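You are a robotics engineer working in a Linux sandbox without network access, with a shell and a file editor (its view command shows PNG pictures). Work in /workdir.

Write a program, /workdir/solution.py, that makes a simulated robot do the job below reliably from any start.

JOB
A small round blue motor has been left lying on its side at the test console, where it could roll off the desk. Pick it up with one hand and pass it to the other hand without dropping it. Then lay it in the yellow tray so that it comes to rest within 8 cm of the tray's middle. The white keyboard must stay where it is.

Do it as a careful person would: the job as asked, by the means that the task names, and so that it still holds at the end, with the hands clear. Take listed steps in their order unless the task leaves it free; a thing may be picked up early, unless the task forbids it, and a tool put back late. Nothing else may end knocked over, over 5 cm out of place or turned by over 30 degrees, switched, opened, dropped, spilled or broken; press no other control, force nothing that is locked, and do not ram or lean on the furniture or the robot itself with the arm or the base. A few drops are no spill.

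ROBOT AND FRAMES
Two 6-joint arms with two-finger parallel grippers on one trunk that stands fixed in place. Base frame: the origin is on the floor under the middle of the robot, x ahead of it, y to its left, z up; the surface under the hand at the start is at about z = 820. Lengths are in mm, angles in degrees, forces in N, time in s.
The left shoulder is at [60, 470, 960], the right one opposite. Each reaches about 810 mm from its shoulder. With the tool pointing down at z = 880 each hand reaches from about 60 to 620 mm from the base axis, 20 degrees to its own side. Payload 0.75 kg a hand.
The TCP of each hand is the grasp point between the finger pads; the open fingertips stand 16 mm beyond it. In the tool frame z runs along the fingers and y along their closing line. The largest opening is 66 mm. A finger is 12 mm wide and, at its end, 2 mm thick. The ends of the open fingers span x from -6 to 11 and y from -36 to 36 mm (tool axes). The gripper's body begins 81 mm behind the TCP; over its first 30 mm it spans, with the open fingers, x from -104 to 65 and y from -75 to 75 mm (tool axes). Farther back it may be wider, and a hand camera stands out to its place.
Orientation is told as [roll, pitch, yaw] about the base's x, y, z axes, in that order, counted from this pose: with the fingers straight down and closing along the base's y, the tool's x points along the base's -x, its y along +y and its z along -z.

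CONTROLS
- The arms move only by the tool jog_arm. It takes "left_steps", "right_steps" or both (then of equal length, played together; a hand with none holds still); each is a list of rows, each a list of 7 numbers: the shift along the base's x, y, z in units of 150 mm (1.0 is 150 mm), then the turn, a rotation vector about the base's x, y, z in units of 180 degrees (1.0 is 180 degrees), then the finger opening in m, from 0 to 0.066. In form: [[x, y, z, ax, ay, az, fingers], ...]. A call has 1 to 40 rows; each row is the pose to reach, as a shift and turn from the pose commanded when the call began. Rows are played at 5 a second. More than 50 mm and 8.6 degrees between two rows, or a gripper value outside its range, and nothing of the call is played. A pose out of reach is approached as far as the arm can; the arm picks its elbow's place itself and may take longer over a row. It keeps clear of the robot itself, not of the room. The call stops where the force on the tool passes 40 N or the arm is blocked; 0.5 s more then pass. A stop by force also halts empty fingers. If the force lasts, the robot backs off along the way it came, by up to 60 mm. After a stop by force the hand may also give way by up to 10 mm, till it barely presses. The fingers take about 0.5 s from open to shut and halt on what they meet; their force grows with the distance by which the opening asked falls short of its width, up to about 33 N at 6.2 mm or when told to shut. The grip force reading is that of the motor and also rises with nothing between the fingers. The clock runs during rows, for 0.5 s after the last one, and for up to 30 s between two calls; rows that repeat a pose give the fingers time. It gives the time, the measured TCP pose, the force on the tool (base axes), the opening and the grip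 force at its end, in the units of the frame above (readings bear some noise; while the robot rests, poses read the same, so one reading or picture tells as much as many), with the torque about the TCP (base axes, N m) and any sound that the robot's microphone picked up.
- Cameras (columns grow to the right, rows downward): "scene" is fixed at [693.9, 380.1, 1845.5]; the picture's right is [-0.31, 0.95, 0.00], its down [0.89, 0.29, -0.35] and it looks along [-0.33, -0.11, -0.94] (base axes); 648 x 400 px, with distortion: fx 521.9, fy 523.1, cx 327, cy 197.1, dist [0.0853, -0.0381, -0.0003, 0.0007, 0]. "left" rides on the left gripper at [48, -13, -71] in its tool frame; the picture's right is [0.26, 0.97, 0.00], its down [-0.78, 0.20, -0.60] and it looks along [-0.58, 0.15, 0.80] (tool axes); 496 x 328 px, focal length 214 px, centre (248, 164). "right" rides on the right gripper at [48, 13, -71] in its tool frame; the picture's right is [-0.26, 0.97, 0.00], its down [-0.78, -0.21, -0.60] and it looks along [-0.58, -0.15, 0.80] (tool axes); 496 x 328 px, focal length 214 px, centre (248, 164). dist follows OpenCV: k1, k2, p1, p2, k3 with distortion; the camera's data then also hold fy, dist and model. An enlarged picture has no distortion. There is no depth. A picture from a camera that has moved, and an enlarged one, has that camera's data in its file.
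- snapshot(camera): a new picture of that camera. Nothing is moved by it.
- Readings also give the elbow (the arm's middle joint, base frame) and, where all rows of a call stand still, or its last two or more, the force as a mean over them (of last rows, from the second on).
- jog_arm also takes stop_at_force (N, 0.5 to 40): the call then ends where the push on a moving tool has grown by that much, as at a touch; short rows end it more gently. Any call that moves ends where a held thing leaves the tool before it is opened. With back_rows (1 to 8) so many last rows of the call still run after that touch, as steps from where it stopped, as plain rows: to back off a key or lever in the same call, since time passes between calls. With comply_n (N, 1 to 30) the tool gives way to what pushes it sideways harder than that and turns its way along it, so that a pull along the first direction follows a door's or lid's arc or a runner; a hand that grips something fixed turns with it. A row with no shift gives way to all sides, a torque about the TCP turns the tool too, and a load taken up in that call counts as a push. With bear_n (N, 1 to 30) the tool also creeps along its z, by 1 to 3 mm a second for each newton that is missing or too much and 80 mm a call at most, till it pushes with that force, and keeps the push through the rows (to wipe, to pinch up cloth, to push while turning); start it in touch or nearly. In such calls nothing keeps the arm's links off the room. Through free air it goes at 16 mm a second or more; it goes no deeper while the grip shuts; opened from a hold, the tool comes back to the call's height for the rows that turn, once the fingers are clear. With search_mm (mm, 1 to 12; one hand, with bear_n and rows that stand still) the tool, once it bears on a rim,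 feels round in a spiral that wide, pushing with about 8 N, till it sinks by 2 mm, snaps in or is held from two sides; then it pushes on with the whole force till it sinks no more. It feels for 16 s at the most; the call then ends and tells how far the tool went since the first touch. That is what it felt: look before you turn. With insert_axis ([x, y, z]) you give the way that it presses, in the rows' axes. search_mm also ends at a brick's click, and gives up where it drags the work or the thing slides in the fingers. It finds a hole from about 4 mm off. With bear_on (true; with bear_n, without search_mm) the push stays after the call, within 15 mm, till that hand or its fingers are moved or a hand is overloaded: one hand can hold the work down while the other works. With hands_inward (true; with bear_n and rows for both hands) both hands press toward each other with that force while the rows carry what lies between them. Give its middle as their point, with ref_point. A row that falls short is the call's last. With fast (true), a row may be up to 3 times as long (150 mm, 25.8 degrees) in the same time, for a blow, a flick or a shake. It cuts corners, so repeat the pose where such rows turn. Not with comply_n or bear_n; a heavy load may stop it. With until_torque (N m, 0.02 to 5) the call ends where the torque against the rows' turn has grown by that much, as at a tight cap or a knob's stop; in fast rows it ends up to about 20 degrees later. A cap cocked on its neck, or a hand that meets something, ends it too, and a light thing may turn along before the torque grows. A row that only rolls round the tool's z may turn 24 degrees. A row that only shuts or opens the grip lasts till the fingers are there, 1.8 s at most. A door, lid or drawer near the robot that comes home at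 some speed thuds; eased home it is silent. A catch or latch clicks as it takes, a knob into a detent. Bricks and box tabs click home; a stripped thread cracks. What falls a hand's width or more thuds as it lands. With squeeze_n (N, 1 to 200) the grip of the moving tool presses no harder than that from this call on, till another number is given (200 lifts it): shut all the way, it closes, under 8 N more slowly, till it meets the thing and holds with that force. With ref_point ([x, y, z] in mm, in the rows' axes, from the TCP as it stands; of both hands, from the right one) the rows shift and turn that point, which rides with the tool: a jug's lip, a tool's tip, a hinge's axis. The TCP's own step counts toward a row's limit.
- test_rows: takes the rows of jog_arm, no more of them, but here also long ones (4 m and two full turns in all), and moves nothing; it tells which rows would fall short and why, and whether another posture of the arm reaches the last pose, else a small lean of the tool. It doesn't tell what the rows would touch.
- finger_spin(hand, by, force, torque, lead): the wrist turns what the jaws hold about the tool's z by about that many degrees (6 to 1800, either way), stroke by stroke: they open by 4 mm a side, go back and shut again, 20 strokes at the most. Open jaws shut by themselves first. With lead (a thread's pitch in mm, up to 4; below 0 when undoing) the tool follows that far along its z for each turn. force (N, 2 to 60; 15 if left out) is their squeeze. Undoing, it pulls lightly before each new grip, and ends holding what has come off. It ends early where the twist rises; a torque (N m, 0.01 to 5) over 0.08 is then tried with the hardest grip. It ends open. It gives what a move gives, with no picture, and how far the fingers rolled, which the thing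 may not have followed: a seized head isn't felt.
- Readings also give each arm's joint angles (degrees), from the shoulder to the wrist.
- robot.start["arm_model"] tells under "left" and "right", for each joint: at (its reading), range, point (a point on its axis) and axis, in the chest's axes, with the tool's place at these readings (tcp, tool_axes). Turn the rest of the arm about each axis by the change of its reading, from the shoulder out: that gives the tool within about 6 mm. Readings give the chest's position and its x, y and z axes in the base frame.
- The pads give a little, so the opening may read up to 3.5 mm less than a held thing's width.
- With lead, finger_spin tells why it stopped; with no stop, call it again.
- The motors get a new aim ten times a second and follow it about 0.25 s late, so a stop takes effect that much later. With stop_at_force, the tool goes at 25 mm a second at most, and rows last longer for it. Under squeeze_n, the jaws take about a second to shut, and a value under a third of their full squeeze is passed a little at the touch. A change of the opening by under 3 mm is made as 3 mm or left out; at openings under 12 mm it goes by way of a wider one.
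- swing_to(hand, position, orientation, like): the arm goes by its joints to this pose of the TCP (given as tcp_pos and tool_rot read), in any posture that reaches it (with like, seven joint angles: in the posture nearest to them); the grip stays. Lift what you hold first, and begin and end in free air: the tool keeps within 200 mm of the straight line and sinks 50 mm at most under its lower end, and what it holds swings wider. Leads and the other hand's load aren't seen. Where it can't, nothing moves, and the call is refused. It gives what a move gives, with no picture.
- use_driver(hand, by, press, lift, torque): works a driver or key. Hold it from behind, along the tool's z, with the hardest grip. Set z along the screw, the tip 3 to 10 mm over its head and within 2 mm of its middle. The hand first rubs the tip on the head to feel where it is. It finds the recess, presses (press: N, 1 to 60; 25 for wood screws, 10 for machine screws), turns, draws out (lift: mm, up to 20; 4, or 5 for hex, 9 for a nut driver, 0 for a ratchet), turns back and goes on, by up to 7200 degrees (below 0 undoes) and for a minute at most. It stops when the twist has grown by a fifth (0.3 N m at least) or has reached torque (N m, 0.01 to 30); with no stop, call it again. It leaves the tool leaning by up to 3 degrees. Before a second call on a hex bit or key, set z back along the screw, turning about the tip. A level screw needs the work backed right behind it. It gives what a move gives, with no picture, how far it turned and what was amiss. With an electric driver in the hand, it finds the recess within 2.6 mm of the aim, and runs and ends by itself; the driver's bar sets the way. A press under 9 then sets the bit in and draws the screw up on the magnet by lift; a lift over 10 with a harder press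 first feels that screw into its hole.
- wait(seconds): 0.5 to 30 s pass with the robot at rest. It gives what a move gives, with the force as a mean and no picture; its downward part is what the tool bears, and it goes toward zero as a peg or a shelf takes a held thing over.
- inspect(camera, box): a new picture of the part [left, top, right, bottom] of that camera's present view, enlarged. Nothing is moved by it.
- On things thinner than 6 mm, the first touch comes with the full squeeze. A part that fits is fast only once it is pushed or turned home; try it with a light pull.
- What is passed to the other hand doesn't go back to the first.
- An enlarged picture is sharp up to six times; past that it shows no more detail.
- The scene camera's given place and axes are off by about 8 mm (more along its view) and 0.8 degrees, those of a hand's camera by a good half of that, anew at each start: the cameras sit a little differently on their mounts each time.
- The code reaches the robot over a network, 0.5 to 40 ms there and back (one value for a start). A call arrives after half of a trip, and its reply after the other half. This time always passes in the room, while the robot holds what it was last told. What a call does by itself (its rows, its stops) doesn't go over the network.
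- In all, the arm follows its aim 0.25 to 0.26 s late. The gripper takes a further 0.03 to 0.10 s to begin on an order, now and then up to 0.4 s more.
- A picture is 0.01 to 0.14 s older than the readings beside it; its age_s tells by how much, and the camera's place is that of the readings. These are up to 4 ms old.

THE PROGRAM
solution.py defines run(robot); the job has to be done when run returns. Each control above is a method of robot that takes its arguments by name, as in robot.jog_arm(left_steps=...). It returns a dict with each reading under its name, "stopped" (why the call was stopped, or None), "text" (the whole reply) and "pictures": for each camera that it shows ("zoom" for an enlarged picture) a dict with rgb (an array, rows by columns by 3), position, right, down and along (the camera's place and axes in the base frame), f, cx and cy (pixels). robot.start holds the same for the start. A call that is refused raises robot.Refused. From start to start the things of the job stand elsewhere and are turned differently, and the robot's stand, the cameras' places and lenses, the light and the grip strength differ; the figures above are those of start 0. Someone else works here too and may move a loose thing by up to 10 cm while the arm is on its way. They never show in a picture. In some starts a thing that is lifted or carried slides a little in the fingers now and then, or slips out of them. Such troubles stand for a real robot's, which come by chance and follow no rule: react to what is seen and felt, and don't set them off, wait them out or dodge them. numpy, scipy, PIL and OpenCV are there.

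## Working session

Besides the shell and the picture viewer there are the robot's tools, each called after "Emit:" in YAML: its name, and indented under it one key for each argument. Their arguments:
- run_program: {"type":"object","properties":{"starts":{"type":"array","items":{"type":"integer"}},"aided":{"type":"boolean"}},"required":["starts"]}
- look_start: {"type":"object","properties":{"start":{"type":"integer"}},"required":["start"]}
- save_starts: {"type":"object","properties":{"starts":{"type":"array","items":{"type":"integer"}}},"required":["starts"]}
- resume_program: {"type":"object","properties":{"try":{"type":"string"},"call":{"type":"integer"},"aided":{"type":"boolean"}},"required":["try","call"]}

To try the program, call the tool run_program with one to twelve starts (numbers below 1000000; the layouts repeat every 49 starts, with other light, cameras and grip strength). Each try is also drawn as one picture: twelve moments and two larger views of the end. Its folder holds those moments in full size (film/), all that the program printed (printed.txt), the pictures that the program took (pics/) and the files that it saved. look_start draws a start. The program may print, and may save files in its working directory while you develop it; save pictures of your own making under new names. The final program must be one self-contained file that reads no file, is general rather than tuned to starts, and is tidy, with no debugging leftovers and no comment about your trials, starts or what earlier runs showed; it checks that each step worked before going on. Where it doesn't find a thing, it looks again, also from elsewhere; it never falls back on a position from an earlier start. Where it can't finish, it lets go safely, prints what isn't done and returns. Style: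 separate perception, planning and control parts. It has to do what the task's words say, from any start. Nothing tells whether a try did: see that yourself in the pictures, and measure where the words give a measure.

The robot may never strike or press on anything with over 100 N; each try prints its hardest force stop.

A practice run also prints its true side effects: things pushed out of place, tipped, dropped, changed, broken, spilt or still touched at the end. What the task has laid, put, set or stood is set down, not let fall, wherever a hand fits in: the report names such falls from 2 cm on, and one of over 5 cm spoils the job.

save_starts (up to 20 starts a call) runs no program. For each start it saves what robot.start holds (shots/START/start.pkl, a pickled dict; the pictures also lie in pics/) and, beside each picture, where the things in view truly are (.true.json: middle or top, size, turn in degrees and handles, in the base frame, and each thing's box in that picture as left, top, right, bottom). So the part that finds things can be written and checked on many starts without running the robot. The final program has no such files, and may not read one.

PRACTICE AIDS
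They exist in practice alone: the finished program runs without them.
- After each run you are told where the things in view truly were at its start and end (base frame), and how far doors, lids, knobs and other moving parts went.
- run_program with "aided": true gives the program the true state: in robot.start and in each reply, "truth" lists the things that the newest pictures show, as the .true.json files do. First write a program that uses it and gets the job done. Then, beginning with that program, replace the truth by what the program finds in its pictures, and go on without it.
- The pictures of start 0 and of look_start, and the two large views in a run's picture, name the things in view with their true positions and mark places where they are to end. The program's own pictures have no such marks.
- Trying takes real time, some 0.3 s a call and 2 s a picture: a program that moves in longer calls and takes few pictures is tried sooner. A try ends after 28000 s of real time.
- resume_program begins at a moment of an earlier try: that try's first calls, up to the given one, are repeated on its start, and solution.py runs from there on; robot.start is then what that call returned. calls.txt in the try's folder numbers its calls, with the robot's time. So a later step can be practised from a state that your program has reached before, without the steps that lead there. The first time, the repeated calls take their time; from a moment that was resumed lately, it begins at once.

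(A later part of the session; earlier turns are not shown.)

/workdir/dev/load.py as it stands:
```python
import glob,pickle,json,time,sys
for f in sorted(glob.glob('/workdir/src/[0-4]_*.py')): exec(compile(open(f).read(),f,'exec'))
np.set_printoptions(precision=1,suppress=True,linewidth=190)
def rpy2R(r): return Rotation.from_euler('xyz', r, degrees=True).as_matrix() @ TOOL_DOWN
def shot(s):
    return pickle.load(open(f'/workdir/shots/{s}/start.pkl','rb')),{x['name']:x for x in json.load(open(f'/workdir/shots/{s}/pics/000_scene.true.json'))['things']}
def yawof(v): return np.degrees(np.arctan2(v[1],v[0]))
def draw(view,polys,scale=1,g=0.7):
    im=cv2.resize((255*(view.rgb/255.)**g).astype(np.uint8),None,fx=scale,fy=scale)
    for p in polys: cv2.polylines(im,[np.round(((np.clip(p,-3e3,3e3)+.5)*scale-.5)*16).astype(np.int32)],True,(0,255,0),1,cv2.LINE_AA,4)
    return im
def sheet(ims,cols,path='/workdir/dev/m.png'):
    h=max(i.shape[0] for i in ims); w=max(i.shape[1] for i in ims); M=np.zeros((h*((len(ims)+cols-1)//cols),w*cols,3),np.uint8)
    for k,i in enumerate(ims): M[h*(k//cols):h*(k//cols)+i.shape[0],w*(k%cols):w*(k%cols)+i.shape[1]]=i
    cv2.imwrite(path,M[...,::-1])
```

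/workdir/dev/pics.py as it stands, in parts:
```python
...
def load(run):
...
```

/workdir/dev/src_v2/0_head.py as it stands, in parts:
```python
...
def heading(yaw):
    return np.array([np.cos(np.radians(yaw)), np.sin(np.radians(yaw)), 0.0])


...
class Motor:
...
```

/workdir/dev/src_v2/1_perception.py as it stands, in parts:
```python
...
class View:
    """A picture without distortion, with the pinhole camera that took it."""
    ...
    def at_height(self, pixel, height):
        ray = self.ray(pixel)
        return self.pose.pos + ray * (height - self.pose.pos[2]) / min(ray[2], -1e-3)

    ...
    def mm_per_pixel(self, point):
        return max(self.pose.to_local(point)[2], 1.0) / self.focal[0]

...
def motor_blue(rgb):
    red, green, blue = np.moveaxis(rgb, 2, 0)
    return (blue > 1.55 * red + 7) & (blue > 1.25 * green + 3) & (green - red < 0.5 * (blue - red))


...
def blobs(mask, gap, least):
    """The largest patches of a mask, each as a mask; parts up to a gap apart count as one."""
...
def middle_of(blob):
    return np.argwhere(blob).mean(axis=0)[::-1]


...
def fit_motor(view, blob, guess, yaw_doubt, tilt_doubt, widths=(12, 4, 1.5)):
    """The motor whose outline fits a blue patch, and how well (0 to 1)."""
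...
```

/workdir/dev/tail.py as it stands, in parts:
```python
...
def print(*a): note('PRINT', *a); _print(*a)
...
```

Emit:
run_program:
  starts: [6,8,9,13,14,15,16,17,18,19]
  aided: true

```text
start 6: the program ran to its end; ended at 95 s after 60 calls; force stops 0; side effects: none; picture: runs/022_start6/film.png
truly, at the start (base frame, mm): small motor middle [600.0, 234.0, 863.0], turned -90.0 degrees; hold tray middle [574.0, -25.0, 840.0], turned 8.0 degrees; keyboard middle [621.0, 380.0, 833.0], turned -94.0 degrees; mouse middle [461.0, 670.0, 836.0], turned -90.0 degrees; blue pliers handle middle [462.0, -277.0, 828.0], turned to 0.0 degrees (shut 0.0, open 16.0); crimping pliers middle [484.0, -253.0, 828.0], turned 82.0 degrees
truly, at the end (base frame, mm): small motor middle [561.0, -15.0, 847.0], turned -155.0 degrees; hold tray middle [574.0, -25.0, 840.0], turned 8.0 degrees; keyboard middle [621.0, 380.0, 833.0], turned -94.0 degrees; enter key middle [599.0, 323.0, 841.0], slid to -0.0 (shut 0.0, open 4.0); console emergency stop middle [904.0, 285.0, 915.0], slid to 0.0 (shut 0.0, open 8.0); stop button middle [915.0, 350.0, 896.0], slid to -0.0 (shut 0.0, open 4.0); start button middle [915.0, 405.0, 896.0], slid to -0.0 (shut 0.0, open 4.0); faster button middle [915.0, 460.0, 896.0], slid to -0.0 (shut 0.0, open 4.0); slower button middle [915.0, 515.0, 896.0], slid to -0.0 (shut 0.0, open 4.0); console enable switch middle [911.0, 590.0, 903.0], turned to 90.0 degrees (shut 0.0, open 90.0); crimping pliers middle [484.0, -253.0, 828.0], turned 82.0 degrees; blue pliers handle middle [462.0, -277.0, 828.0], turned to 0.0 degrees (shut 0.0, open 16.0); mouse middle [461.0, 670.0, 836.0], turned -90.0 degrees
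truly, parts that move: blue pliers handle turns from 0 (shut) to 16 (open) degrees: 0 at the start, 0 to 0 on the way, 0 at the end; enter key slides from 0 (shut) to 4 (open) mm: -0 at the start, -0 to -0 on the way, -0 at the end; console emergency stop slides from 0 (shut) to 8 (open) mm: 0 at the start, 0 to 0 on the way, 0 at the end; stop button slides from 0 (shut) to 4 (open) mm: -0 at the start, -0 to -0 on the way, -0 at the end; start button slides from 0 (shut) to 4 (open) mm: -0 at the start, -0 to -0 on the way, -0 at the end; faster button slides from 0 (shut) to 4 (open) mm: -0 at the start, -0 to -0 on the way, -0 at the end; slower button slides from 0 (shut) to 4 (open) mm: -0 at the start, -0 to -0 on the way, -0 at the end; console enable switch turns from 0 (shut) to 90 (open) degrees: 90 at the start, 90 to 90 on the way, 90 at the end
The motor lies 16 mm from the tray's middle.
Done: the motor has been picked up, passed and laid in the tray.

start 8: the program ran to its end; ended at 132 s after 85 calls; force stops 0; side effects: none; picture: runs/022_start8/film.png
truly, at the start (base frame, mm): small motor middle [639.0, 234.0, 863.0], turned -90.0 degrees; hold tray middle [605.0, 22.0, 840.0], turned 19.0 degrees; keyboard middle [660.0, 380.0, 833.0], turned -94.0 degrees; blue pliers handle middle [501.0, -277.0, 828.0], turned to 0.0 degrees (shut 0.0, open 16.0); crimping pliers middle [523.0, -253.0, 828.0], turned 82.0 degrees; mouse middle [500.0, 670.0, 836.0], turned -90.0 degrees
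truly, at the end (base frame, mm): small motor middle [579.0, 12.0, 847.0], turned -139.0 degrees; hold tray middle [605.0, 22.0, 840.0], turned 19.0 degrees; keyboard middle [660.0, 380.0, 833.0], turned -94.0 degrees; enter key middle [638.0, 323.0, 841.0], slid to -0.0 (shut 0.0, open 4.0); console emergency stop middle [954.0, 285.0, 915.0], slid to 0.0 (shut 0.0, open 8.0); stop button middle [965.0, 350.0, 896.0], slid to -0.0 (shut 0.0, open 4.0); slower button middle [965.0, 515.0, 896.0], slid to -0.0 (shut 0.0, open 4.0); console enable switch middle [961.0, 590.0, 903.0], turned to 90.0 degrees (shut 0.0, open 90.0); mouse middle [500.0, 670.0, 836.0], turned -90.0 degrees; crimping pliers middle [523.0, -253.0, 828.0], turned 82.0 degrees; blue pliers handle middle [501.0, -277.0, 828.0], turned to 0.0 degrees (shut 0.0, open 16.0)
truly, parts that move: blue pliers handle turns from 0 (shut) to 16 (open) degrees: 0 at the start, 0 to 0 on the way, 0 at the end; enter key slides from 0 (shut) to 4 (open) mm: -0 at the start, -0 to -0 on the way, -0 at the end; slower button slides from 0 (shut) to 4 (open) mm: -0 at the start, -0 to -0 on the way, -0 at the end; console enable switch turns from 0 (shut) to 90 (open) degrees: 90 at the start, 90 to 90 on the way, 90 at the end; console emergency stop slides from 0 (shut) to 8 (open) mm: 0 at the start, 0 to 0 on the way, 0 at the end; stop button slides from 0 (shut) to 4 (open) mm: -0 at the start, -0 to -0 on the way, -0 at the end; start button slides from 0 (shut) to 4 (open) mm: -0 at the start, -0 to -0 on the way, -0 at the end; faster button slides from 0 (shut) to 4 (open) mm: -0 at the start, -0 to -0 on the way, -0 at the end
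Trouble: the right hand did not get to its place.
Trouble: the right hand did not get to its place.
The motor lies 27 mm from the tray's middle.
Done: the motor has been picked up, passed and laid in the tray.

start 9: the program ran to its end; ended at 86 s after 57 calls; force stops 0; side effects: none; picture: runs/022_start9/film.png
truly, at the start (base frame, mm): small motor middle [605.0, 184.0, 863.0], turned -90.0 degrees; hold tray middle [543.0, -36.0, 840.0], turned -168.0 degrees; keyboard middle [626.0, 330.0, 833.0], turned -94.0 degrees; mouse middle [466.0, 620.0, 836.0], turned -90.0 degrees; blue pliers handle middle [467.0, -327.0, 828.0], turned to 0.0 degrees (shut 0.0, open 16.0); crimping pliers middle [489.0, -303.0, 828.0], turned 82.0 degrees
truly, at the end (base frame, mm): small motor middle [523.0, -27.0, 847.0], turned -151.0 degrees; hold tray middle [543.0, -36.0, 840.0], turned -168.0 degrees; keyboard middle [626.0, 330.0, 833.0], turned -94.0 degrees; enter key middle [604.0, 273.0, 841.0], slid to -0.0 (shut 0.0, open 4.0); console emergency stop middle [854.0, 235.0, 915.0], slid to 0.0 (shut 0.0, open 8.0); stop button middle [864.0, 300.0, 896.0], slid to -0.0 (shut 0.0, open 4.0); start button middle [864.0, 355.0, 896.0], slid to -0.0 (shut 0.0, open 4.0); faster button middle [864.0, 410.0, 896.0], slid to -0.0 (shut 0.0, open 4.0); slower button middle [864.0, 465.0, 896.0], slid to -0.0 (shut 0.0, open 4.0); console enable switch middle [861.0, 540.0, 903.0], turned to 90.0 degrees (shut 0.0, open 90.0); monitor middle [1050.0, 268.0, 1152.0], turned -90.0 degrees; mouse middle [466.0, 620.0, 836.0], turned -90.0 degrees; crimping pliers middle [489.0, -303.0, 828.0], turned 82.0 degrees; blue pliers handle middle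 [467.0, -327.0, 828.0], turned to 0.0 degrees (shut 0.0, open 16.0)
truly, parts that move: blue pliers handle turns from 0 (shut) to 16 (open) degrees: 0 at the start, 0 to 0 on the way, 0 at the end; enter key slides from 0 (shut) to 4 (open) mm: -0 at the start, -0 to -0 on the way, -0 at the end; slower button slides from 0 (shut) to 4 (open) mm: -0 at the start, -0 to -0 on the way, -0 at the end; console enable switch turns from 0 (shut) to 90 (open) degrees: 90 at the start, 90 to 90 on the way, 90 at the end; console emergency stop slides from 0 (shut) to 8 (open) mm: 0 at the start, 0 to 0 on the way, 0 at the end; stop button slides from 0 (shut) to 4 (open) mm: -0 at the start, -0 to -0 on the way, -0 at the end; start button slides from 0 (shut) to 4 (open) mm: -0 at the start, -0 to -0 on the way, -0 at the end; faster button slides from 0 (shut) to 4 (open) mm: -0 at the start, -0 to -0 on the way, -0 at the end
The motor lies 22 mm from the tray's middle.
Done: the motor has been picked up, passed and laid in the tray.

start 13: the program ran to its end; ended at 101 s after 62 calls; force stops 0; side effects: none; picture: runs/022_start13/film.png
truly, at the start (base frame, mm): small motor middle [653.0, 234.0, 863.0], turned -90.0 degrees; hold tray middle [582.0, 50.0, 840.0], turned 178.0 degrees; keyboard middle [674.0, 380.0, 833.0], turned -94.0 degrees; blue pliers handle middle [515.0, -277.0, 828.0], turned to 0.0 degrees (shut 0.0, open 16.0); crimping pliers middle [537.0, -253.0, 828.0], turned 82.0 degrees; mouse middle [514.0, 670.0, 836.0], turned -90.0 degrees
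truly, at the end (base frame, mm): small motor middle [569.0, 39.0, 847.0], turned -125.0 degrees; hold tray middle [582.0, 50.0, 840.0], turned 178.0 degrees; keyboard middle [674.0, 380.0, 833.0], turned -94.0 degrees; enter key middle [652.0, 323.0, 841.0], slid to -0.0 (shut 0.0, open 4.0); slower button middle [915.0, 515.0, 896.0], slid to -0.0 (shut 0.0, open 4.0); console enable switch middle [911.0, 590.0, 903.0], turned to 90.0 degrees (shut 0.0, open 90.0); mouse middle [514.0, 670.0, 836.0], turned -90.0 degrees; monitor middle [1100.0, 317.0, 1152.0], turned -90.0 degrees
truly, parts that move: blue pliers handle turns from 0 (shut) to 16 (open) degrees: 0 at the start, 0 to 0 on the way, 0 at the end; enter key slides from 0 (shut) to 4 (open) mm: -0 at the start, -0 to -0 on the way, -0 at the end; slower button slides from 0 (shut) to 4 (open) mm: -0 at the start, -0 to -0 on the way, -0 at the end; console enable switch turns from 0 (shut) to 90 (open) degrees: 90 at the start, 90 to 90 on the way, 90 at the end; console emergency stop slides from 0 (shut) to 8 (open) mm: 0 at the start, 0 to 0 on the way, 0 at the end; stop button slides from 0 (shut) to 4 (open) mm: -0 at the start, -0 to -0 on the way, -0 at the end; start button slides from 0 (shut) to 4 (open) mm: -0 at the start, -0 to -0 on the way, -0 at the end; faster button slides from 0 (shut) to 4 (open) mm: -0 at the start, -0 to -0 on the way, -0 at the end
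The motor lies 15 mm from the tray's middle.
Done: the motor has been picked up, passed and laid in the tray.

start 14: the program ran to its end; ended at 107 s after 70 calls; force stops 0; side effects: none; picture: runs/022_start14/film.png
truly, at the start (base frame, mm): small motor middle [619.0, 202.0, 863.0], turned -90.0 degrees; hold tray middle [514.0, -1.0, 840.0], turned 6.0 degrees; keyboard middle [640.0, 348.0, 833.0], turned -94.0 degrees; mouse middle [480.0, 638.0, 836.0], turned -90.0 degrees; blue pliers handle middle [481.0, -309.0, 828.0], turned to 0.0 degrees (shut 0.0, open 16.0); crimping pliers middle [503.0, -285.0, 828.0], turned 82.0 degrees
truly, at the end (base frame, mm): small motor middle [511.0, 6.0, 847.0], turned -153.0 degrees; hold tray middle [514.0, -1.0, 840.0], turned 6.0 degrees; keyboard middle [640.0, 348.0, 833.0], turned -94.0 degrees; enter key middle [618.0, 291.0, 841.0], slid to -0.0 (shut 0.0, open 4.0); console emergency stop middle [904.0, 285.0, 915.0], slid to 0.0 (shut 0.0, open 8.0); stop button middle [915.0, 350.0, 896.0], slid to -0.0 (shut 0.0, open 4.0); console enable switch middle [911.0, 590.0, 903.0], turned to 90.0 degrees (shut 0.0, open 90.0); mouse middle [480.0, 638.0, 836.0], turned -90.0 degrees; crimping pliers middle [503.0, -285.0, 828.0], turned 82.0 degrees
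truly, parts that move: blue pliers handle turns from 0 (shut) to 16 (open) degrees: 0 at the start, 0 to 0 on the way, 0 at the end; enter key slides from 0 (shut) to 4 (open) mm: -0 at the start, -0 to -0 on the way, -0 at the end; faster button slides from 0 (shut) to 4 (open) mm: -0 at the start, -0 to -0 on the way, -0 at the end; console emergency stop slides from 0 (shut) to 8 (open) mm: 0 at the start, 0 to 0 on the way, 0 at the end; console enable switch turns from 0 (shut) to 90 (open) degrees: 90 at the start, 90 to 90 on the way, 90 at the end; stop button slides from 0 (shut) to 4 (open) mm: -0 at the start, -0 to -0 on the way, -0 at the end; start button slides from 0 (shut) to 4 (open) mm: -0 at the start, -0 to -0 on the way, -0 at the end; slower button slides from 0 (shut) to 4 (open) mm: -0 at the start, -0 to -0 on the way, -0 at the end
The motor lies 8 mm from the tray's middle.
Done: the motor has been picked up, passed and laid in the tray.

start 15: the program ran to its end; ended at 92 s after 59 calls; force stops 0; side effects: none; picture: runs/022_start15/film.png
truly, at the start (base frame, mm): small motor middle [619.0, 165.0, 863.0], turned -90.0 degrees; hold tray middle [544.0, -46.0, 840.0], turned -87.0 degrees; keyboard middle [640.0, 311.0, 833.0], turned -94.0 degrees; mouse middle [480.0, 601.0, 836.0], turned -90.0 degrees; blue pliers handle middle [481.0, -346.0, 828.0], turned to 0.0 degrees (shut 0.0, open 16.0); crimping pliers middle [503.0, -322.0, 828.0], turned 82.0 degrees
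truly, at the end (base frame, mm): small motor middle [554.0, -41.0, 847.0], turned -116.0 degrees; hold tray middle [544.0, -46.0, 840.0], turned -87.0 degrees; keyboard middle [640.0, 311.0, 833.0], turned -94.0 degrees; enter key middle [618.0, 254.0, 841.0], slid to -0.0 (shut 0.0, open 4.0); console emergency stop middle [904.0, 235.0, 915.0], slid to 0.0 (shut 0.0, open 8.0); stop button middle [915.0, 300.0, 896.0], slid to -0.0 (shut 0.0, open 4.0); start button middle [915.0, 355.0, 896.0], slid to -0.0 (shut 0.0, open 4.0); faster button middle [915.0, 410.0, 896.0], slid to -0.0 (shut 0.0, open 4.0); slower button middle [915.0, 465.0, 896.0], slid to -0.0 (shut 0.0, open 4.0); console enable switch middle [911.0, 540.0, 903.0], turned to 90.0 degrees (shut 0.0, open 90.0); mouse middle [480.0, 601.0, 836.0], turned -90.0 degrees; crimping pliers middle [503.0, -322.0, 828.0], turned 82.0 degrees; monitor middle [1100.0, 267.0, 1152.0], turned -90.0 degrees
truly, parts that move: blue pliers handle turns from 0 (shut) to 16 (open) degrees: 0 at the start, 0 to 0 on the way, 0 at the end; enter key slides from 0 (shut) to 4 (open) mm: -0 at the start, -0 to -0 on the way, -0 at the end; console emergency stop slides from 0 (shut) to 8 (open) mm: 0 at the start, 0 to 0 on the way, 0 at the end; stop button slides from 0 (shut) to 4 (open) mm: -0 at the start, -0 to -0 on the way, -0 at the end; start button slides from 0 (shut) to 4 (open) mm: -0 at the start, -0 to -0 on the way, -0 at the end; faster button slides from 0 (shut) to 4 (open) mm: -0 at the start, -0 to -0 on the way, -0 at the end; slower button slides from 0 (shut) to 4 (open) mm: -0 at the start, -0 to -0 on the way, -0 at the end; console enable switch turns from 0 (shut) to 90 (open) degrees: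 90 at the start, 90 to 90 on the way, 90 at the end
The motor lies 11 mm from the tray's middle.
Done: the motor has been picked up, passed and laid in the tray.

start 16: the program ran to its end; ended at 99 s after 60 calls; force stops 0; side effects: none; picture: runs/022_start16/film.png
truly, at the start (base frame, mm): small motor middle [655.0, 234.0, 863.0], turned -90.0 degrees; hold tray middle [510.0, 23.0, 840.0], turned -12.0 degrees; keyboard middle [676.0, 380.0, 833.0], turned -94.0 degrees; mouse middle [516.0, 670.0, 836.0], turned -90.0 degrees; blue pliers handle middle [517.0, -277.0, 828.0], turned to 0.0 degrees (shut 0.0, open 16.0); crimping pliers middle [539.0, -253.0, 828.0], turned 82.0 degrees
truly, at the end (base frame, mm): small motor middle [500.0, 29.0, 847.0], turned -127.0 degrees; hold tray middle [510.0, 23.0, 840.0], turned -12.0 degrees; keyboard middle [676.0, 380.0, 833.0], turned -94.0 degrees; enter key middle [654.0, 323.0, 841.0], slid to -0.0 (shut 0.0, open 4.0); start button middle [915.0, 405.0, 896.0], slid to -0.0 (shut 0.0, open 4.0); faster button middle [915.0, 460.0, 896.0], slid to -0.0 (shut 0.0, open 4.0); slower button middle [915.0, 515.0, 896.0], slid to -0.0 (shut 0.0, open 4.0); console enable switch middle [911.0, 590.0, 903.0], turned to 90.0 degrees (shut 0.0, open 90.0); mouse middle [516.0, 670.0, 836.0], turned -90.0 degrees
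truly, parts that move: blue pliers handle turns from 0 (shut) to 16 (open) degrees: 0 at the start, 0 to 0 on the way, 0 at the end; enter key slides from 0 (shut) to 4 (open) mm: -0 at the start, -0 to -0 on the way, -0 at the end; console emergency stop slides from 0 (shut) to 8 (open) mm: 0 at the start, 0 to 0 on the way, 0 at the end; faster button slides from 0 (shut) to 4 (open) mm: -0 at the start, -0 to -0 on the way, -0 at the end; stop button slides from 0 (shut) to 4 (open) mm: -0 at the start, -0 to -0 on the way, -0 at the end; start button slides from 0 (shut) to 4 (open) mm: -0 at the start, -0 to -0 on the way, -0 at the end; slower button slides from 0 (shut) to 4 (open) mm: -0 at the start, -0 to -0 on the way, -0 at the end; console enable switch turns from 0 (shut) to 90 (open) degrees: 90 at the start, 90 to 90 on the way, 90 at the end
The motor lies 10 mm from the tray's middle.
Done: the motor has been picked up, passed and laid in the tray.

start 17: the program ran to its end; ended at 105 s after 62 calls; force stops 0; side effects: none; picture: runs/022_start17/film.png
truly, at the start (base frame, mm): small motor middle [663.0, 234.0, 863.0], turned -90.0 degrees; hold tray middle [588.0, 20.0, 840.0], turned 12.0 degrees; keyboard middle [684.0, 380.0, 833.0], turned -94.0 degrees; blue pliers handle middle [525.0, -277.0, 828.0], turned to 0.0 degrees (shut 0.0, open 16.0); crimping pliers middle [547.0, -253.0, 828.0], turned 82.0 degrees; mouse middle [524.0, 670.0, 836.0], turned -90.0 degrees
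truly, at the end (base frame, mm): small motor middle [592.0, 19.0, 847.0], turned -128.0 degrees; hold tray middle [588.0, 20.0, 840.0], turned 12.0 degrees; keyboard middle [684.0, 380.0, 833.0], turned -94.0 degrees; enter key middle [662.0, 323.0, 841.0], slid to -0.0 (shut 0.0, open 4.0); console emergency stop middle [904.0, 285.0, 915.0], slid to 0.0 (shut 0.0, open 8.0); stop button middle [915.0, 350.0, 896.0], slid to -0.0 (shut 0.0, open 4.0); start button middle [915.0, 405.0, 896.0], slid to -0.0 (shut 0.0, open 4.0); faster button middle [915.0, 460.0, 896.0], slid to -0.0 (shut 0.0, open 4.0); slower button middle [915.0, 515.0, 896.0], slid to -0.0 (shut 0.0, open 4.0); console enable switch middle [911.0, 590.0, 903.0], turned to 90.0 degrees (shut 0.0, open 90.0); mouse middle [524.0, 670.0, 836.0], turned -90.0 degrees; monitor middle [1100.0, 317.0, 1152.0], turned -90.0 degrees
truly, parts that move: blue pliers handle turns from 0 (shut) to 16 (open) degrees: 0 at the start, 0 to 0 on the way, 0 at the end; enter key slides from 0 (shut) to 4 (open) mm: -0 at the start, -0 to -0 on the way, -0 at the end; console emergency stop slides from 0 (shut) to 8 (open) mm: 0 at the start, 0 to 0 on the way, 0 at the end; stop button slides from 0 (shut) to 4 (open) mm: -0 at the start, -0 to -0 on the way, -0 at the end; start button slides from 0 (shut) to 4 (open) mm: -0 at the start, -0 to -0 on the way, -0 at the end; faster button slides from 0 (shut) to 4 (open) mm: -0 at the start, -0 to -0 on the way, -0 at the end; slower button slides from 0 (shut) to 4 (open) mm: -0 at the start, -0 to -0 on the way, -0 at the end; console enable switch turns from 0 (shut) to 90 (open) degrees: 90 at the start, 90 to 90 on the way, 90 at the end
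The motor lies 4 mm from the tray's middle.
Done: the motor has been picked up, passed and laid in the tray.

start 18: the program ran to its end; ended at 244 s after 120 calls; force stops 0; side effects: none; picture: runs/022_start18/film.png
truly, at the start (base frame, mm): small motor middle [650.0, 184.0, 863.0], turned -90.0 degrees; hold tray middle [475.0, -54.0, 840.0], turned -96.0 degrees; keyboard middle [671.0, 330.0, 833.0], turned -94.0 degrees; mouse middle [511.0, 620.0, 836.0], turned -90.0 degrees; blue pliers handle middle [512.0, -327.0, 828.0], turned to 0.0 degrees (shut 0.0, open 16.0); crimping pliers middle [534.0, -303.0, 828.0], turned 82.0 degrees
truly, at the end (base frame, mm): small motor middle [492.0, -55.0, 847.0], turned -122.0 degrees; hold tray middle [475.0, -54.0, 840.0], turned -96.0 degrees; keyboard middle [671.0, 330.0, 833.0], turned -94.0 degrees; blue pliers handle middle [512.0, -327.0, 828.0], turned to 0.0 degrees (shut 0.0, open 16.0); crimping pliers middle [534.0, -303.0, 828.0], turned 82.0 degrees; mouse middle [511.0, 620.0, 836.0], turned -90.0 degrees; enter key middle [649.0, 273.0, 841.0], slid to -0.0 (shut 0.0, open 4.0)
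truly, parts that move: blue pliers handle turns from 0 (shut) to 16 (open) degrees: 0 at the start, 0 to 0 on the way, 0 at the end; enter key slides from 0 (shut) to 4 (open) mm: -0 at the start, -0 to -0 on the way, -0 at the end; console emergency stop slides from 0 (shut) to 8 (open) mm: 0 at the start, 0 to 0 on the way, 0 at the end; slower button slides from 0 (shut) to 4 (open) mm: -0 at the start, -0 to -0 on the way, -0 at the end; console enable switch turns from 0 (shut) to 90 (open) degrees: 90 at the start, 90 to 90 on the way, 90 at the end; start button slides from 0 (shut) to 4 (open) mm: -0 at the start, -0 to -0 on the way, -0 at the end; stop button slides from 0 (shut) to 4 (open) mm: -0 at the start, -0 to -0 on the way, -0 at the end; faster button slides from 0 (shut) to 4 (open) mm: -0 at the start, -0 to -0 on the way, -0 at the end
The motor lies 297 mm from the tray's middle.
Trouble: the motor does not rest near the tray's middle.
Trouble: the motor is not where it was.
Trouble: the right hand does not see the motor where it should be.
Trouble: the right hand does not see the motor where it should be.
Trouble: the right hand does not see the motor where it should be.
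Trouble: the right hand does not see the motor where it should be.
Not done: the motor has not been laid near the middle of the tray.

start 19: the program ran to its end; ended at 93 s after 61 calls; force stops 0; side effects: none; picture: runs/022_start19/film.png
truly, at the start (base frame, mm): small motor middle [659.0, 184.0, 863.0], turned -90.0 degrees; hold tray middle [609.0, -42.0, 840.0], turned -21.0 degrees; keyboard middle [680.0, 330.0, 833.0], turned -94.0 degrees; mouse middle [520.0, 620.0, 836.0], turned -90.0 degrees; blue pliers handle middle [521.0, -327.0, 828.0], turned to 0.0 degrees (shut 0.0, open 16.0); crimping pliers middle [543.0, -303.0, 828.0], turned 82.0 degrees
truly, at the end (base frame, mm): small motor middle [606.0, -43.0, 847.0], turned -135.0 degrees; hold tray middle [609.0, -42.0, 840.0], turned -21.0 degrees; keyboard middle [680.0, 330.0, 833.0], turned -94.0 degrees; enter key middle [658.0, 273.0, 841.0], slid to -0.0 (shut 0.0, open 4.0); faster button middle [915.0, 410.0, 896.0], slid to -0.0 (shut 0.0, open 4.0); console enable switch middle [911.0, 540.0, 903.0], turned to 90.0 degrees (shut 0.0, open 90.0); mouse middle [520.0, 620.0, 836.0], turned -90.0 degrees; crimping pliers middle [543.0, -303.0, 828.0], turned 82.0 degrees; blue pliers handle middle [521.0, -327.0, 828.0], turned to 0.0 degrees (shut 0.0, open 16.0)
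truly, parts that move: blue pliers handle turns from 0 (shut) to 16 (open) degrees: 0 at the start, 0 to 0 on the way, 0 at the end; enter key slides from 0 (shut) to 4 (open) mm: -0 at the start, -0 to -0 on the way, -0 at the end; console emergency stop slides from 0 (shut) to 8 (open) mm: 0 at the start, 0 to 0 on the way, 0 at the end; stop button slides from 0 (shut) to 4 (open) mm: -0 at the start, -0 to -0 on the way, -0 at the end; console enable switch turns from 0 (shut) to 90 (open) degrees: 90 at the start, 90 to 90 on the way, 90 at the end; start button slides from 0 (shut) to 4 (open) mm: -0 at the start, -0 to -0 on the way, -0 at the end; faster button slides from 0 (shut) to 4 (open) mm: -0 at the start, -0 to -0 on the way, -0 at the end; slower button slides from 0 (shut) to 4 (open) mm: -0 at the start, -0 to -0 on the way, -0 at the end
The motor lies 2 mm from the tray's middle.
Done: the motor has been picked up, passed and laid in the tray.
```

```bash
cd /workdir; grep -n "find_lying\|SURVEY\|PRINT\|find_tray" runs/022_start18/notes.txt | cut -c1-140 | head -24; ls runs/022_start18/pics | head -40 | tr '\n' ' '; echo; sed -n '/LAY_DOWN/,/ release/p' runs/022_start8/notes.txt | grep -v "find_\| pic \|held" | sed 's/\] \[[^]]*\] F/] F/' | cut -c1-140 | head -70
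```

```text
6:SURVEY
8:  find_tray -> B([460.8,-45.9,820.] yaw83.6 up[0.,0.])
10:  find_lying_motor -> M([638.2,197.7,855.2] yaw-91.5 tilt0.1)
100:  find_tray -> B([462.4,-35.1,820.] yaw83.6 up[0.,0.])
113:  find_tray -> B([468.9,-36.2,820.] yaw83.5 up[0.,0.])
133:  find_tray -> B([462.8,-36.,820.] yaw84.0 up[0.,0.])
149:SURVEY
151:  find_tray -> B([461.,-45.6,820.] yaw83.8 up[0.,0.])
153:  find_lying_motor -> M([515.1,-334.2,855.8] yaw90.8 tilt0.1)
154:SURVEY
156:  find_tray -> B([461.1,-45.4,820.] yaw83.5 up[0.,0.])
158:  find_lying_motor -> M([515.3,-337.1,855.8] yaw91.2 tilt0.1)
159:PRINT The motor lies 297 mm from the tray's middle.
160:PRINT Trouble: the motor does not rest near the tray's middle.
170:SURVEY
172:  find_tray -> B([460.9,-46.1,820.] yaw83.5 up[0.,0.])
174:  find_lying_motor -> M([514.6,-337.,856.2] yaw89.7 tilt0.1)
183:PRINT Trouble: the motor is not where it was.
193:SURVEY
195:  find_tray -> B([460.6,-45.9,820.] yaw83.5 up[0.,0.])
197:  find_lying_motor -> M([514.8,-334.8,856.] yaw89.7 tilt0.0)
224:PRINT Trouble: the right hand does not see the motor where it should be.
236:SURVEY
238:  find_tray -> B([460.9,-46.,820.] yaw83.6 up[0.,0.])
000_left.json 000_left.png 000_right.json 000_right.png 000_scene.json 000_scene.png 001_scene.json 001_scene.png 005_left.json 005_left.png 007_left.json 007_left.png 011_left.json 011_left.png 017_left.json 017_left.png 020_left.json 020_left.png 024_right.json 024_right.png 026_right.json 026_right.png 027_left.json 027_left.png 030_right.json 030_right.png 032_right.json 032_right.png 045_right.json 045_right.png 046_scene.json 046_scene.png 047_zoom.json 047_zoom.png 049_right.json 049_right.png 050_scene.json 050_scene.png 051_zoom.json 051_zoom.png 
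LAY_DOWN right
 stand_clear left
  #35 t59.7 l n10 [567.9,67.,961.1] F[-2.,2.3,-3.6] w54.1 g0.1 sh55.6 el33.2 
     err [0.4,0.8,-3.4] dq [-0.13  0.27  0.17  0.23  0.    0.13] bias [-0.19 -0.12] band [1.17 0.58] v 15.0
  #36 t61.5 l n6 [567.7,66.8,998.5] F[19.2,-9.7,4.2] w65.9 g0.0 sh55.9 el25.6 
     err [0.,-0.3,-1.4] dq [-0.01  0.1   0.15  0.18 -0.1   0.03] bias [-0.19 -0.09] band [1.17 0.58] v 30.0
 travel left P([697.5,352.2,998.5] z[3.,-7.2,-6.3]) DB([596.5,23.5,820.] yaw19.7 up[0.,0.]) 25
  #37 t66.1 l n20 [697.5,350.5,990.6] F[-11.7,-0.4,-7.4] w65.9 g0.1 sh56.1 el26.7 
     err [-0.,-1.7,-7.9] dq [ 0.15  0.03  1.42  0.19 -0.73 -0.43] bias [-0.19 -0.09] band [1.17 0.58] v 30.0
  lined DB([595.1,33.3,820.] yaw19.3 up[0.,0.]) drift [-2.4,7.1,0.]
  plan_lay -> (P([565.1,23.5,849.6] z[5.3,3.2,-7.9]) 19.26)
  plan_lay -> (P([563.3,15.5,850.1] z[5.2,3.6,-7.8]) 34.33)
 travel right P([565.4,23.8,904.6] z[5.2,3.1,-8.]) DB([597.5,26.2,820.] yaw19.3 up[0.,0.]) 6
 climb
  #41 t71.1 r n15 [566.2,25.8,967.8] F[12.6,12.6,2.3] w43.2 g28.8 sh55.6 el27.4 
     err [-0.7,0.4,3.] dq [ 0.02 -0.31  0.12  0.17 -0.03  0.19] bias [-0.15  0.17] band [1.18 0.44] v 30.0
  #42 t73.3 r n8 [564.7,23.4,901.1] F[15.9,18.4,-0.5] w43.2 g28.7 sh61.2 el27.0 
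     err [-0.7,-0.4,-3.5] dq [-0.03  0.31 -0.16  0.28  0.3  -0.46] bias [0.07 0.1 ] band [1.18 0.43] v 30.0
  lined DB([598.3,31.6,820.] yaw19.2 up[0.,0.]) drift [0.1,5.1,0.]
  plan_lay -> (P([578.2,24.8,852.1] z[5.3,3.5,-7.7]) 20.68)
  plan_lay -> (P([577.1,19.7,851.7] z[4.9,3.9,-7.8]) 22.46)
 travel right P([577.3,19.9,906.7] z[4.8,3.8,-7.9]) DB([598.2,26.5,820.] yaw19.2 up[0.,0.]) 6
  #46 t76.9 r n8 [577.,18.6,903.8] F[12.1,12.,-2.9] w43.2 g28.6 sh60.9 el27.3 
     err [-0.3,-1.3,-2.9] dq [-0.05 -0.15  0.71 -0.05 -0.21  0.05] bias [0.07 0.35] band [1.18 0.44] v 30.0
  lined DB([597.8,30.,820.] yaw19.2 up[0.,0.]) drift [-0.1,3.6,0.]
  plan_lay -> (P([577.8,23.4,851.9] z[5.4,3.4,-7.7]) 19.80)
  plan_lay -> (P([571.6,23.5,851.9] z[5.5,3.2,-7.7]) 17.07)
 set_down right P([571.6,23.5,851.9] z[5.5,3.2,-7.7])
  #50 t82.0 r n16 [571.5,24.2,911.1] F[-10.6,-12.3,-4.7] w43.2 g29.0 sh61.0 el26.4 
     err [-0.4,0.4,4.2] dq [ 0.03  0.19 -1.19  0.22  1.02 -0.1 ] bias [0.07 0.35] band [1.18 0.44] v 10.0
  #51 t83.5 r n5 [573.1,26.,915.6] F[0.7,1.7,-1.3] w43.2 g29.1 sh61.1 el25.7 
     err [1.2,2.1,8.7] dq [ 0.01 -0.14 -0.98  0.19  0.06 -0.03] bias [ 0.07 -0.28] band [1.18 0.63] v 10.0
  #52 t85.5 r n6 [573.,25.,914.2] F[7.8,9.6,0.1] w43.2 g28.5 sh61.2 el25.6 
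     err [1.1,1.2,7.3] dq [ 0.01  0.2  -1.55  0.05  0.75  0.03] bias [ 0.07 -0.86] band [1.18 0.63] v 10.0
  #53 t87.3 r n6 [570.7,23.3,895.8] F[13.,14.7,-2.9] w43.2 g28.6 sh61.4 el28.2 
     err [-1.2,-0.6,-11.1] dq [-0.    0.27  1.31  0.03 -0.88 -0.06] bias [ 0.07 -0.47] band [1.18 0.44] v 10.0
PRINT Trouble: the right hand did not get to its place.
LAY_DOWN right
  lined DB([597.3,32.3,820.] yaw19.2 up[0.,0.]) drift [-0.7,6.,0.]
  plan_lay -> (P([573.5,24.,852.] z[5.4,3.2,-7.8]) 18.24)
  plan_lay -> (P([570.9,22.9,851.5] z[5.,3.6,-7.9]) 18.59)
 set_down right P([570.9,22.9,851.5] z[5.,3.6,-7.9])
  #57 t91.4 r n11 [572.8,23.,911.4] F[10.4,10.4,1.2] w43.2 g29.0 sh61.1 el25.8 
     err [1.4,-0.4,5.4] dq [-0.11 -0.39 -0.07  0.   -0.07 -0.01] bias [ 0.07 -0.5 ] band [1.18 0.42] v 10.0
  #58 t93.0 r n5 [569.8,22.5,897.5] F[13.3,13.,-3.6] w43.2 g29.3 sh61.2 el27.7 
     err [-1.5,-0.9,-8.5] dq [ 0.06  0.15  1.04 -0.13 -0.42  0.37] bias [ 0.07 -0.15] band [1.18 0.21] v 10.0
  #59 t94.7 r n6 [570.9,22.6,900.4] F[10.2,10.6,-4.3] w43.2 g28.9 sh61.2 el27.4 
     err [-0.4,-0.8,-5.6] dq [-0.03 -0.19  1.34 -0.05 -0.87 -0.14] bias [0.07 0.27] band [1.18 0.54] v 10.0
  #60 t96.4 r n5 [570.2,22.2,893.8] F[6.7,7.2,-8.] w43.2 g28.8 sh61.2 el28.5 
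     err [-1.1,-1.2,-12.2] dq [-0.03  0.16  1.72  0.01 -1.12  0.14] bias [0.07 0.73] band [1.18 0.63] v 10.0
PRINT Trouble: the right hand did not get to its place.
LAY_DOWN right
  lined DB([597.9,31.7,820.] yaw19.5 up[0.,0.]) drift [-0.1,5.,0.]
  plan_lay -> (P([576.6,25.6,852.3] z[5.5,3.3,-7.7]) 19.18)
  plan_lay -> (P([581.8,23.5,852.7] z[5.2,4.,-7.5]) 23.67)
 travel right P([578.5,27.7,903.5] z[6.,2.9,-7.4]) DB([597.9,26.7,820.] yaw19.5 up[0.,0.]) 6
  #64 t99.7 r n7 [579.7,26.4,904.4] F[-13.7,-16.1,-8.6] w43.2 g29.4 sh61.3 el28.7 
     err [1.4,-1.1,0.9] dq [-0.11  0.27 -0.72  0.01  0.5   0.13] bias [0.07 0.64] band [1.18 0.63] v 30.0
  lined DB([596.2,31.4,820.] yaw19.5 up[0.,0.]) drift [-1.8,4.8,0.]
  plan_lay -> (P([577.2,24.9,851.6] z[5.3,3.4,-7.7]) 20.59)
  plan_lay -> (P([570.2,19.1,850.9] z[4.6,3.7,-8.1]) 19.79)
 set_down right P([570.2,19.1,850.9] z[4.6,3.7,-8.1])
  #68 t104.7 r n14 [570.8,21.5,913.7] F[-20.5,-21.5,-6.4] w43.2 g29.4 sh60.7 el25.8 
     err [-0.7,1.,10.5] dq [ 0.12 -0.88 -0.01 -0.07  0.23  0.27] bias [0.07 0.63] band [1.18 0.63] v 10.0
  #69 t106.4 r n6 [573.3,20.6,907.6] F[-16.9,-17.8,-8.3] w43.2 g29.1 sh60.8 el26.7 
     err [1.9,0.2,4.4] dq [-0.09  0.18 -0.99 -0.    0.33  0.  ] bias [0.07 0.19] band [1.18 0.63] v 10.0
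  #70 t108.0 r n5 [572.5,21.6,911.6] F[-22.,-21.5,-6.7] w43.2 g29.2 sh60.8 el26.0 
     err [1.,1.2,8.4] dq [ 0.01 -0.01 -1.31  0.05  0.64 -0.22] bias [ 0.07 -0.22] band [1.18 0.63] v 10.0
  #71 t109.9 r n6 [571.3,19.7,894.7] F[0.,0.6,-6.8] w43.2 g28.4 sh61.2 el27.9 
     err [-0.2,-0.7,-8.5] dq [-0.03  0.66  0.09 -0.01 -0.12 -0.28] bias [ 0.07 -0.19] band [1.18 0.62] v 10.0
```

```bash
cd /workdir && sed -n 145,158p runs/022_start18/notes.txt | cut -c1-150; ls runs/022_start18/pics | grep scene.png | tr '\n' ' '; cat dev/pics.py | head -30; cat dev/t_scene.py
```

```text
     err [0.7,-0.5,4.2] dq [-0.05 -0.25 -0.28 -0.14  0.14  0.21] bias [0.11 0.11] band [1.12 0.38] v 30.0
 travel right P([364.2,45.1,1004.2] z[0.5,4.2,-9.1]) DB([462.8,-36.,820.] yaw84.0 up[0.,0.]) 25
  #56 t87.4 r n13 [363.2,45.7,1003.8] [4.6,-24.6,72.] F[-5.9,-7.1,-6.8] w65.9 g0.1 sh35.4 el51.8 
     err [-1.,0.6,-0.4] dq [ 0.05 -0.05  0.2   0.23 -0.19 -0.07] bias [0.11 0.11] band [1.12 0.38] v 30.0
SURVEY
  #57 pic s scene small [492.,-55.,847.] y-122.0 t90 hold  [475.,-54.,840.] y-96.0 t0
  find_tray -> B([461.,-45.6,820.] yaw83.8 up[0.,0.])
  find_keyboard -> B([663.7,336.,820.] yaw85.4 up[0.,0.])
  find_lying_motor -> M([515.1,-334.2,855.8] yaw90.8 tilt0.1)
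SURVEY
  #59 pic s scene small [492.,-55.,847.] y-122.0 t90 hold  [475.,-54.,840.] y-96.0 t0
  find_tray -> B([461.1,-45.4,820.] yaw83.5 up[0.,0.])
  find_keyboard -> B([663.7,336.,820.] yaw85.4 up[0.,0.])
  find_lying_motor -> M([515.3,-337.1,855.8] yaw91.2 tilt0.1)
000_scene.png 001_scene.png 046_scene.png 050_scene.png 060_scene.png 070_scene.png 072_scene.png 077_scene.png 084_scene.png 102_scene.png 119_scene.png 134_scene.png # usage: pics.py rundir cols call...   (draws logged pictures with the fit that followed)
exec(open('/workdir/dev/load.py').read())
def load(run):
    L=pickle.load(open(f'/workdir/runs/{run}/log.pkl','rb')); C={}; n=0; last=None
    for e in L:
        if e[0] in('note','result'): continue
        n+=1
        if 'left_tcp_pos' in e[2]: last=e[2]
        pics={k:{**p,'rgb':cv2.imdecode(p['rgb'],1)} for k,p in e[3].items()}
        C[n]=dict(name=e[0],kw=e[1],rep=e[2],pic=next(iter(pics.values()),None),state=last)
    return C
if __name__=='__main__' and len(sys.argv)>3:
    C=load(sys.argv[1]); ims=[]
    for n in map(int,sys.argv[3:]):
        im=(255*(C[n]['pic']['rgb']/255.)**0.7).astype(np.uint8); cv2.putText(im,str(n),(4,16),0,0.55,(255,0,255),2); ims.append(im)
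    sheet(ims,int(sys.argv[2]))
exec(open('/workdir/dev/load.py').read())
ims=[]
for s in map(int,sys.argv[1:]) if sys.argv[1:] else range(39):
    d,T=shot(s); v=View(d['pictures']['scene']); t0=time.time()
    m=find_lying_motor(v,3,1); t1=time.time(); tr=find_box(v,tray_yellow(v.rgb),TRAY_SIZE,3,1); t2=time.time(); kb=find_box(v,keyboard_white(v.rgb),KEYBOARD_SIZE,3,1)
    o=[s]
    o.append('M none' if m is None else f"M {m.centre-T['small motor']['centre']} {yawof(m.axis)+90:.0f}")
    for b,n in((tr,'hold tray'),(kb,'keyboard')):
        o.append(n+' none' if b is None else f"{n[:4]} {b.pose.pos-[*T[n]['centre'][:2],820]} {(yawof(b.pose.rot[:,0])-T[n]['yaw']+90)%180-90:.1f}")
    print(*o,'%.1f %.1f %.1f'%(t1-t0,t2-t1,time.time()-t2))
    if s in(0,3,6,7,18,25): ims.append(draw(v,([motor_outline(v,m)] if m else [])+[box_outlines(v,b)[0] for b in(tr,kb) if b]))
if ims: sheet(ims,3)
```

```bash
cd /workdir && cat > /tmp/a.py <<'E'
import sys; sys.argv=sys.argv[:1]
exec(open('/workdir/dev/pics.py').read())
C=load('022_start18'); v=View(C[57]['pic']); m=motor_blue(v.rgb)
im=(255*(v.rgb/255.)**0.7).astype(np.uint8); im2=im.copy(); im2[m]=(255,0,0)
sheet([cv2.resize(i[60:330,0:330],None,fx=2,fy=2,interpolation=cv2.INTER_NEAREST) for i in (im,im2)],2)
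for b in blobs(m,5,30):
    c=v.at_height(middle_of(b),855); print(c,b.sum()*v.mm_per_pixel(c)**2,np.median(v.rgb[b],axis=0),[round(fit_motor(v,b,Motor(c,heading(y)),60,1)[1],2) for y in (0,60,120)])
E
python3 /tmp/a.py
```

```text
[481.5 -42.5 855. ] 2014.9315800998309 [21.5 43.  95.8] [np.float64(0.48), np.float64(0.46), np.float64(0.43)]
[ 516.8 -326.2  855. ] 1420.5068554763068 [ 4.7 19.6 40.4] [np.float64(0.26), np.float64(0.54), np.float64(0.54)]
```

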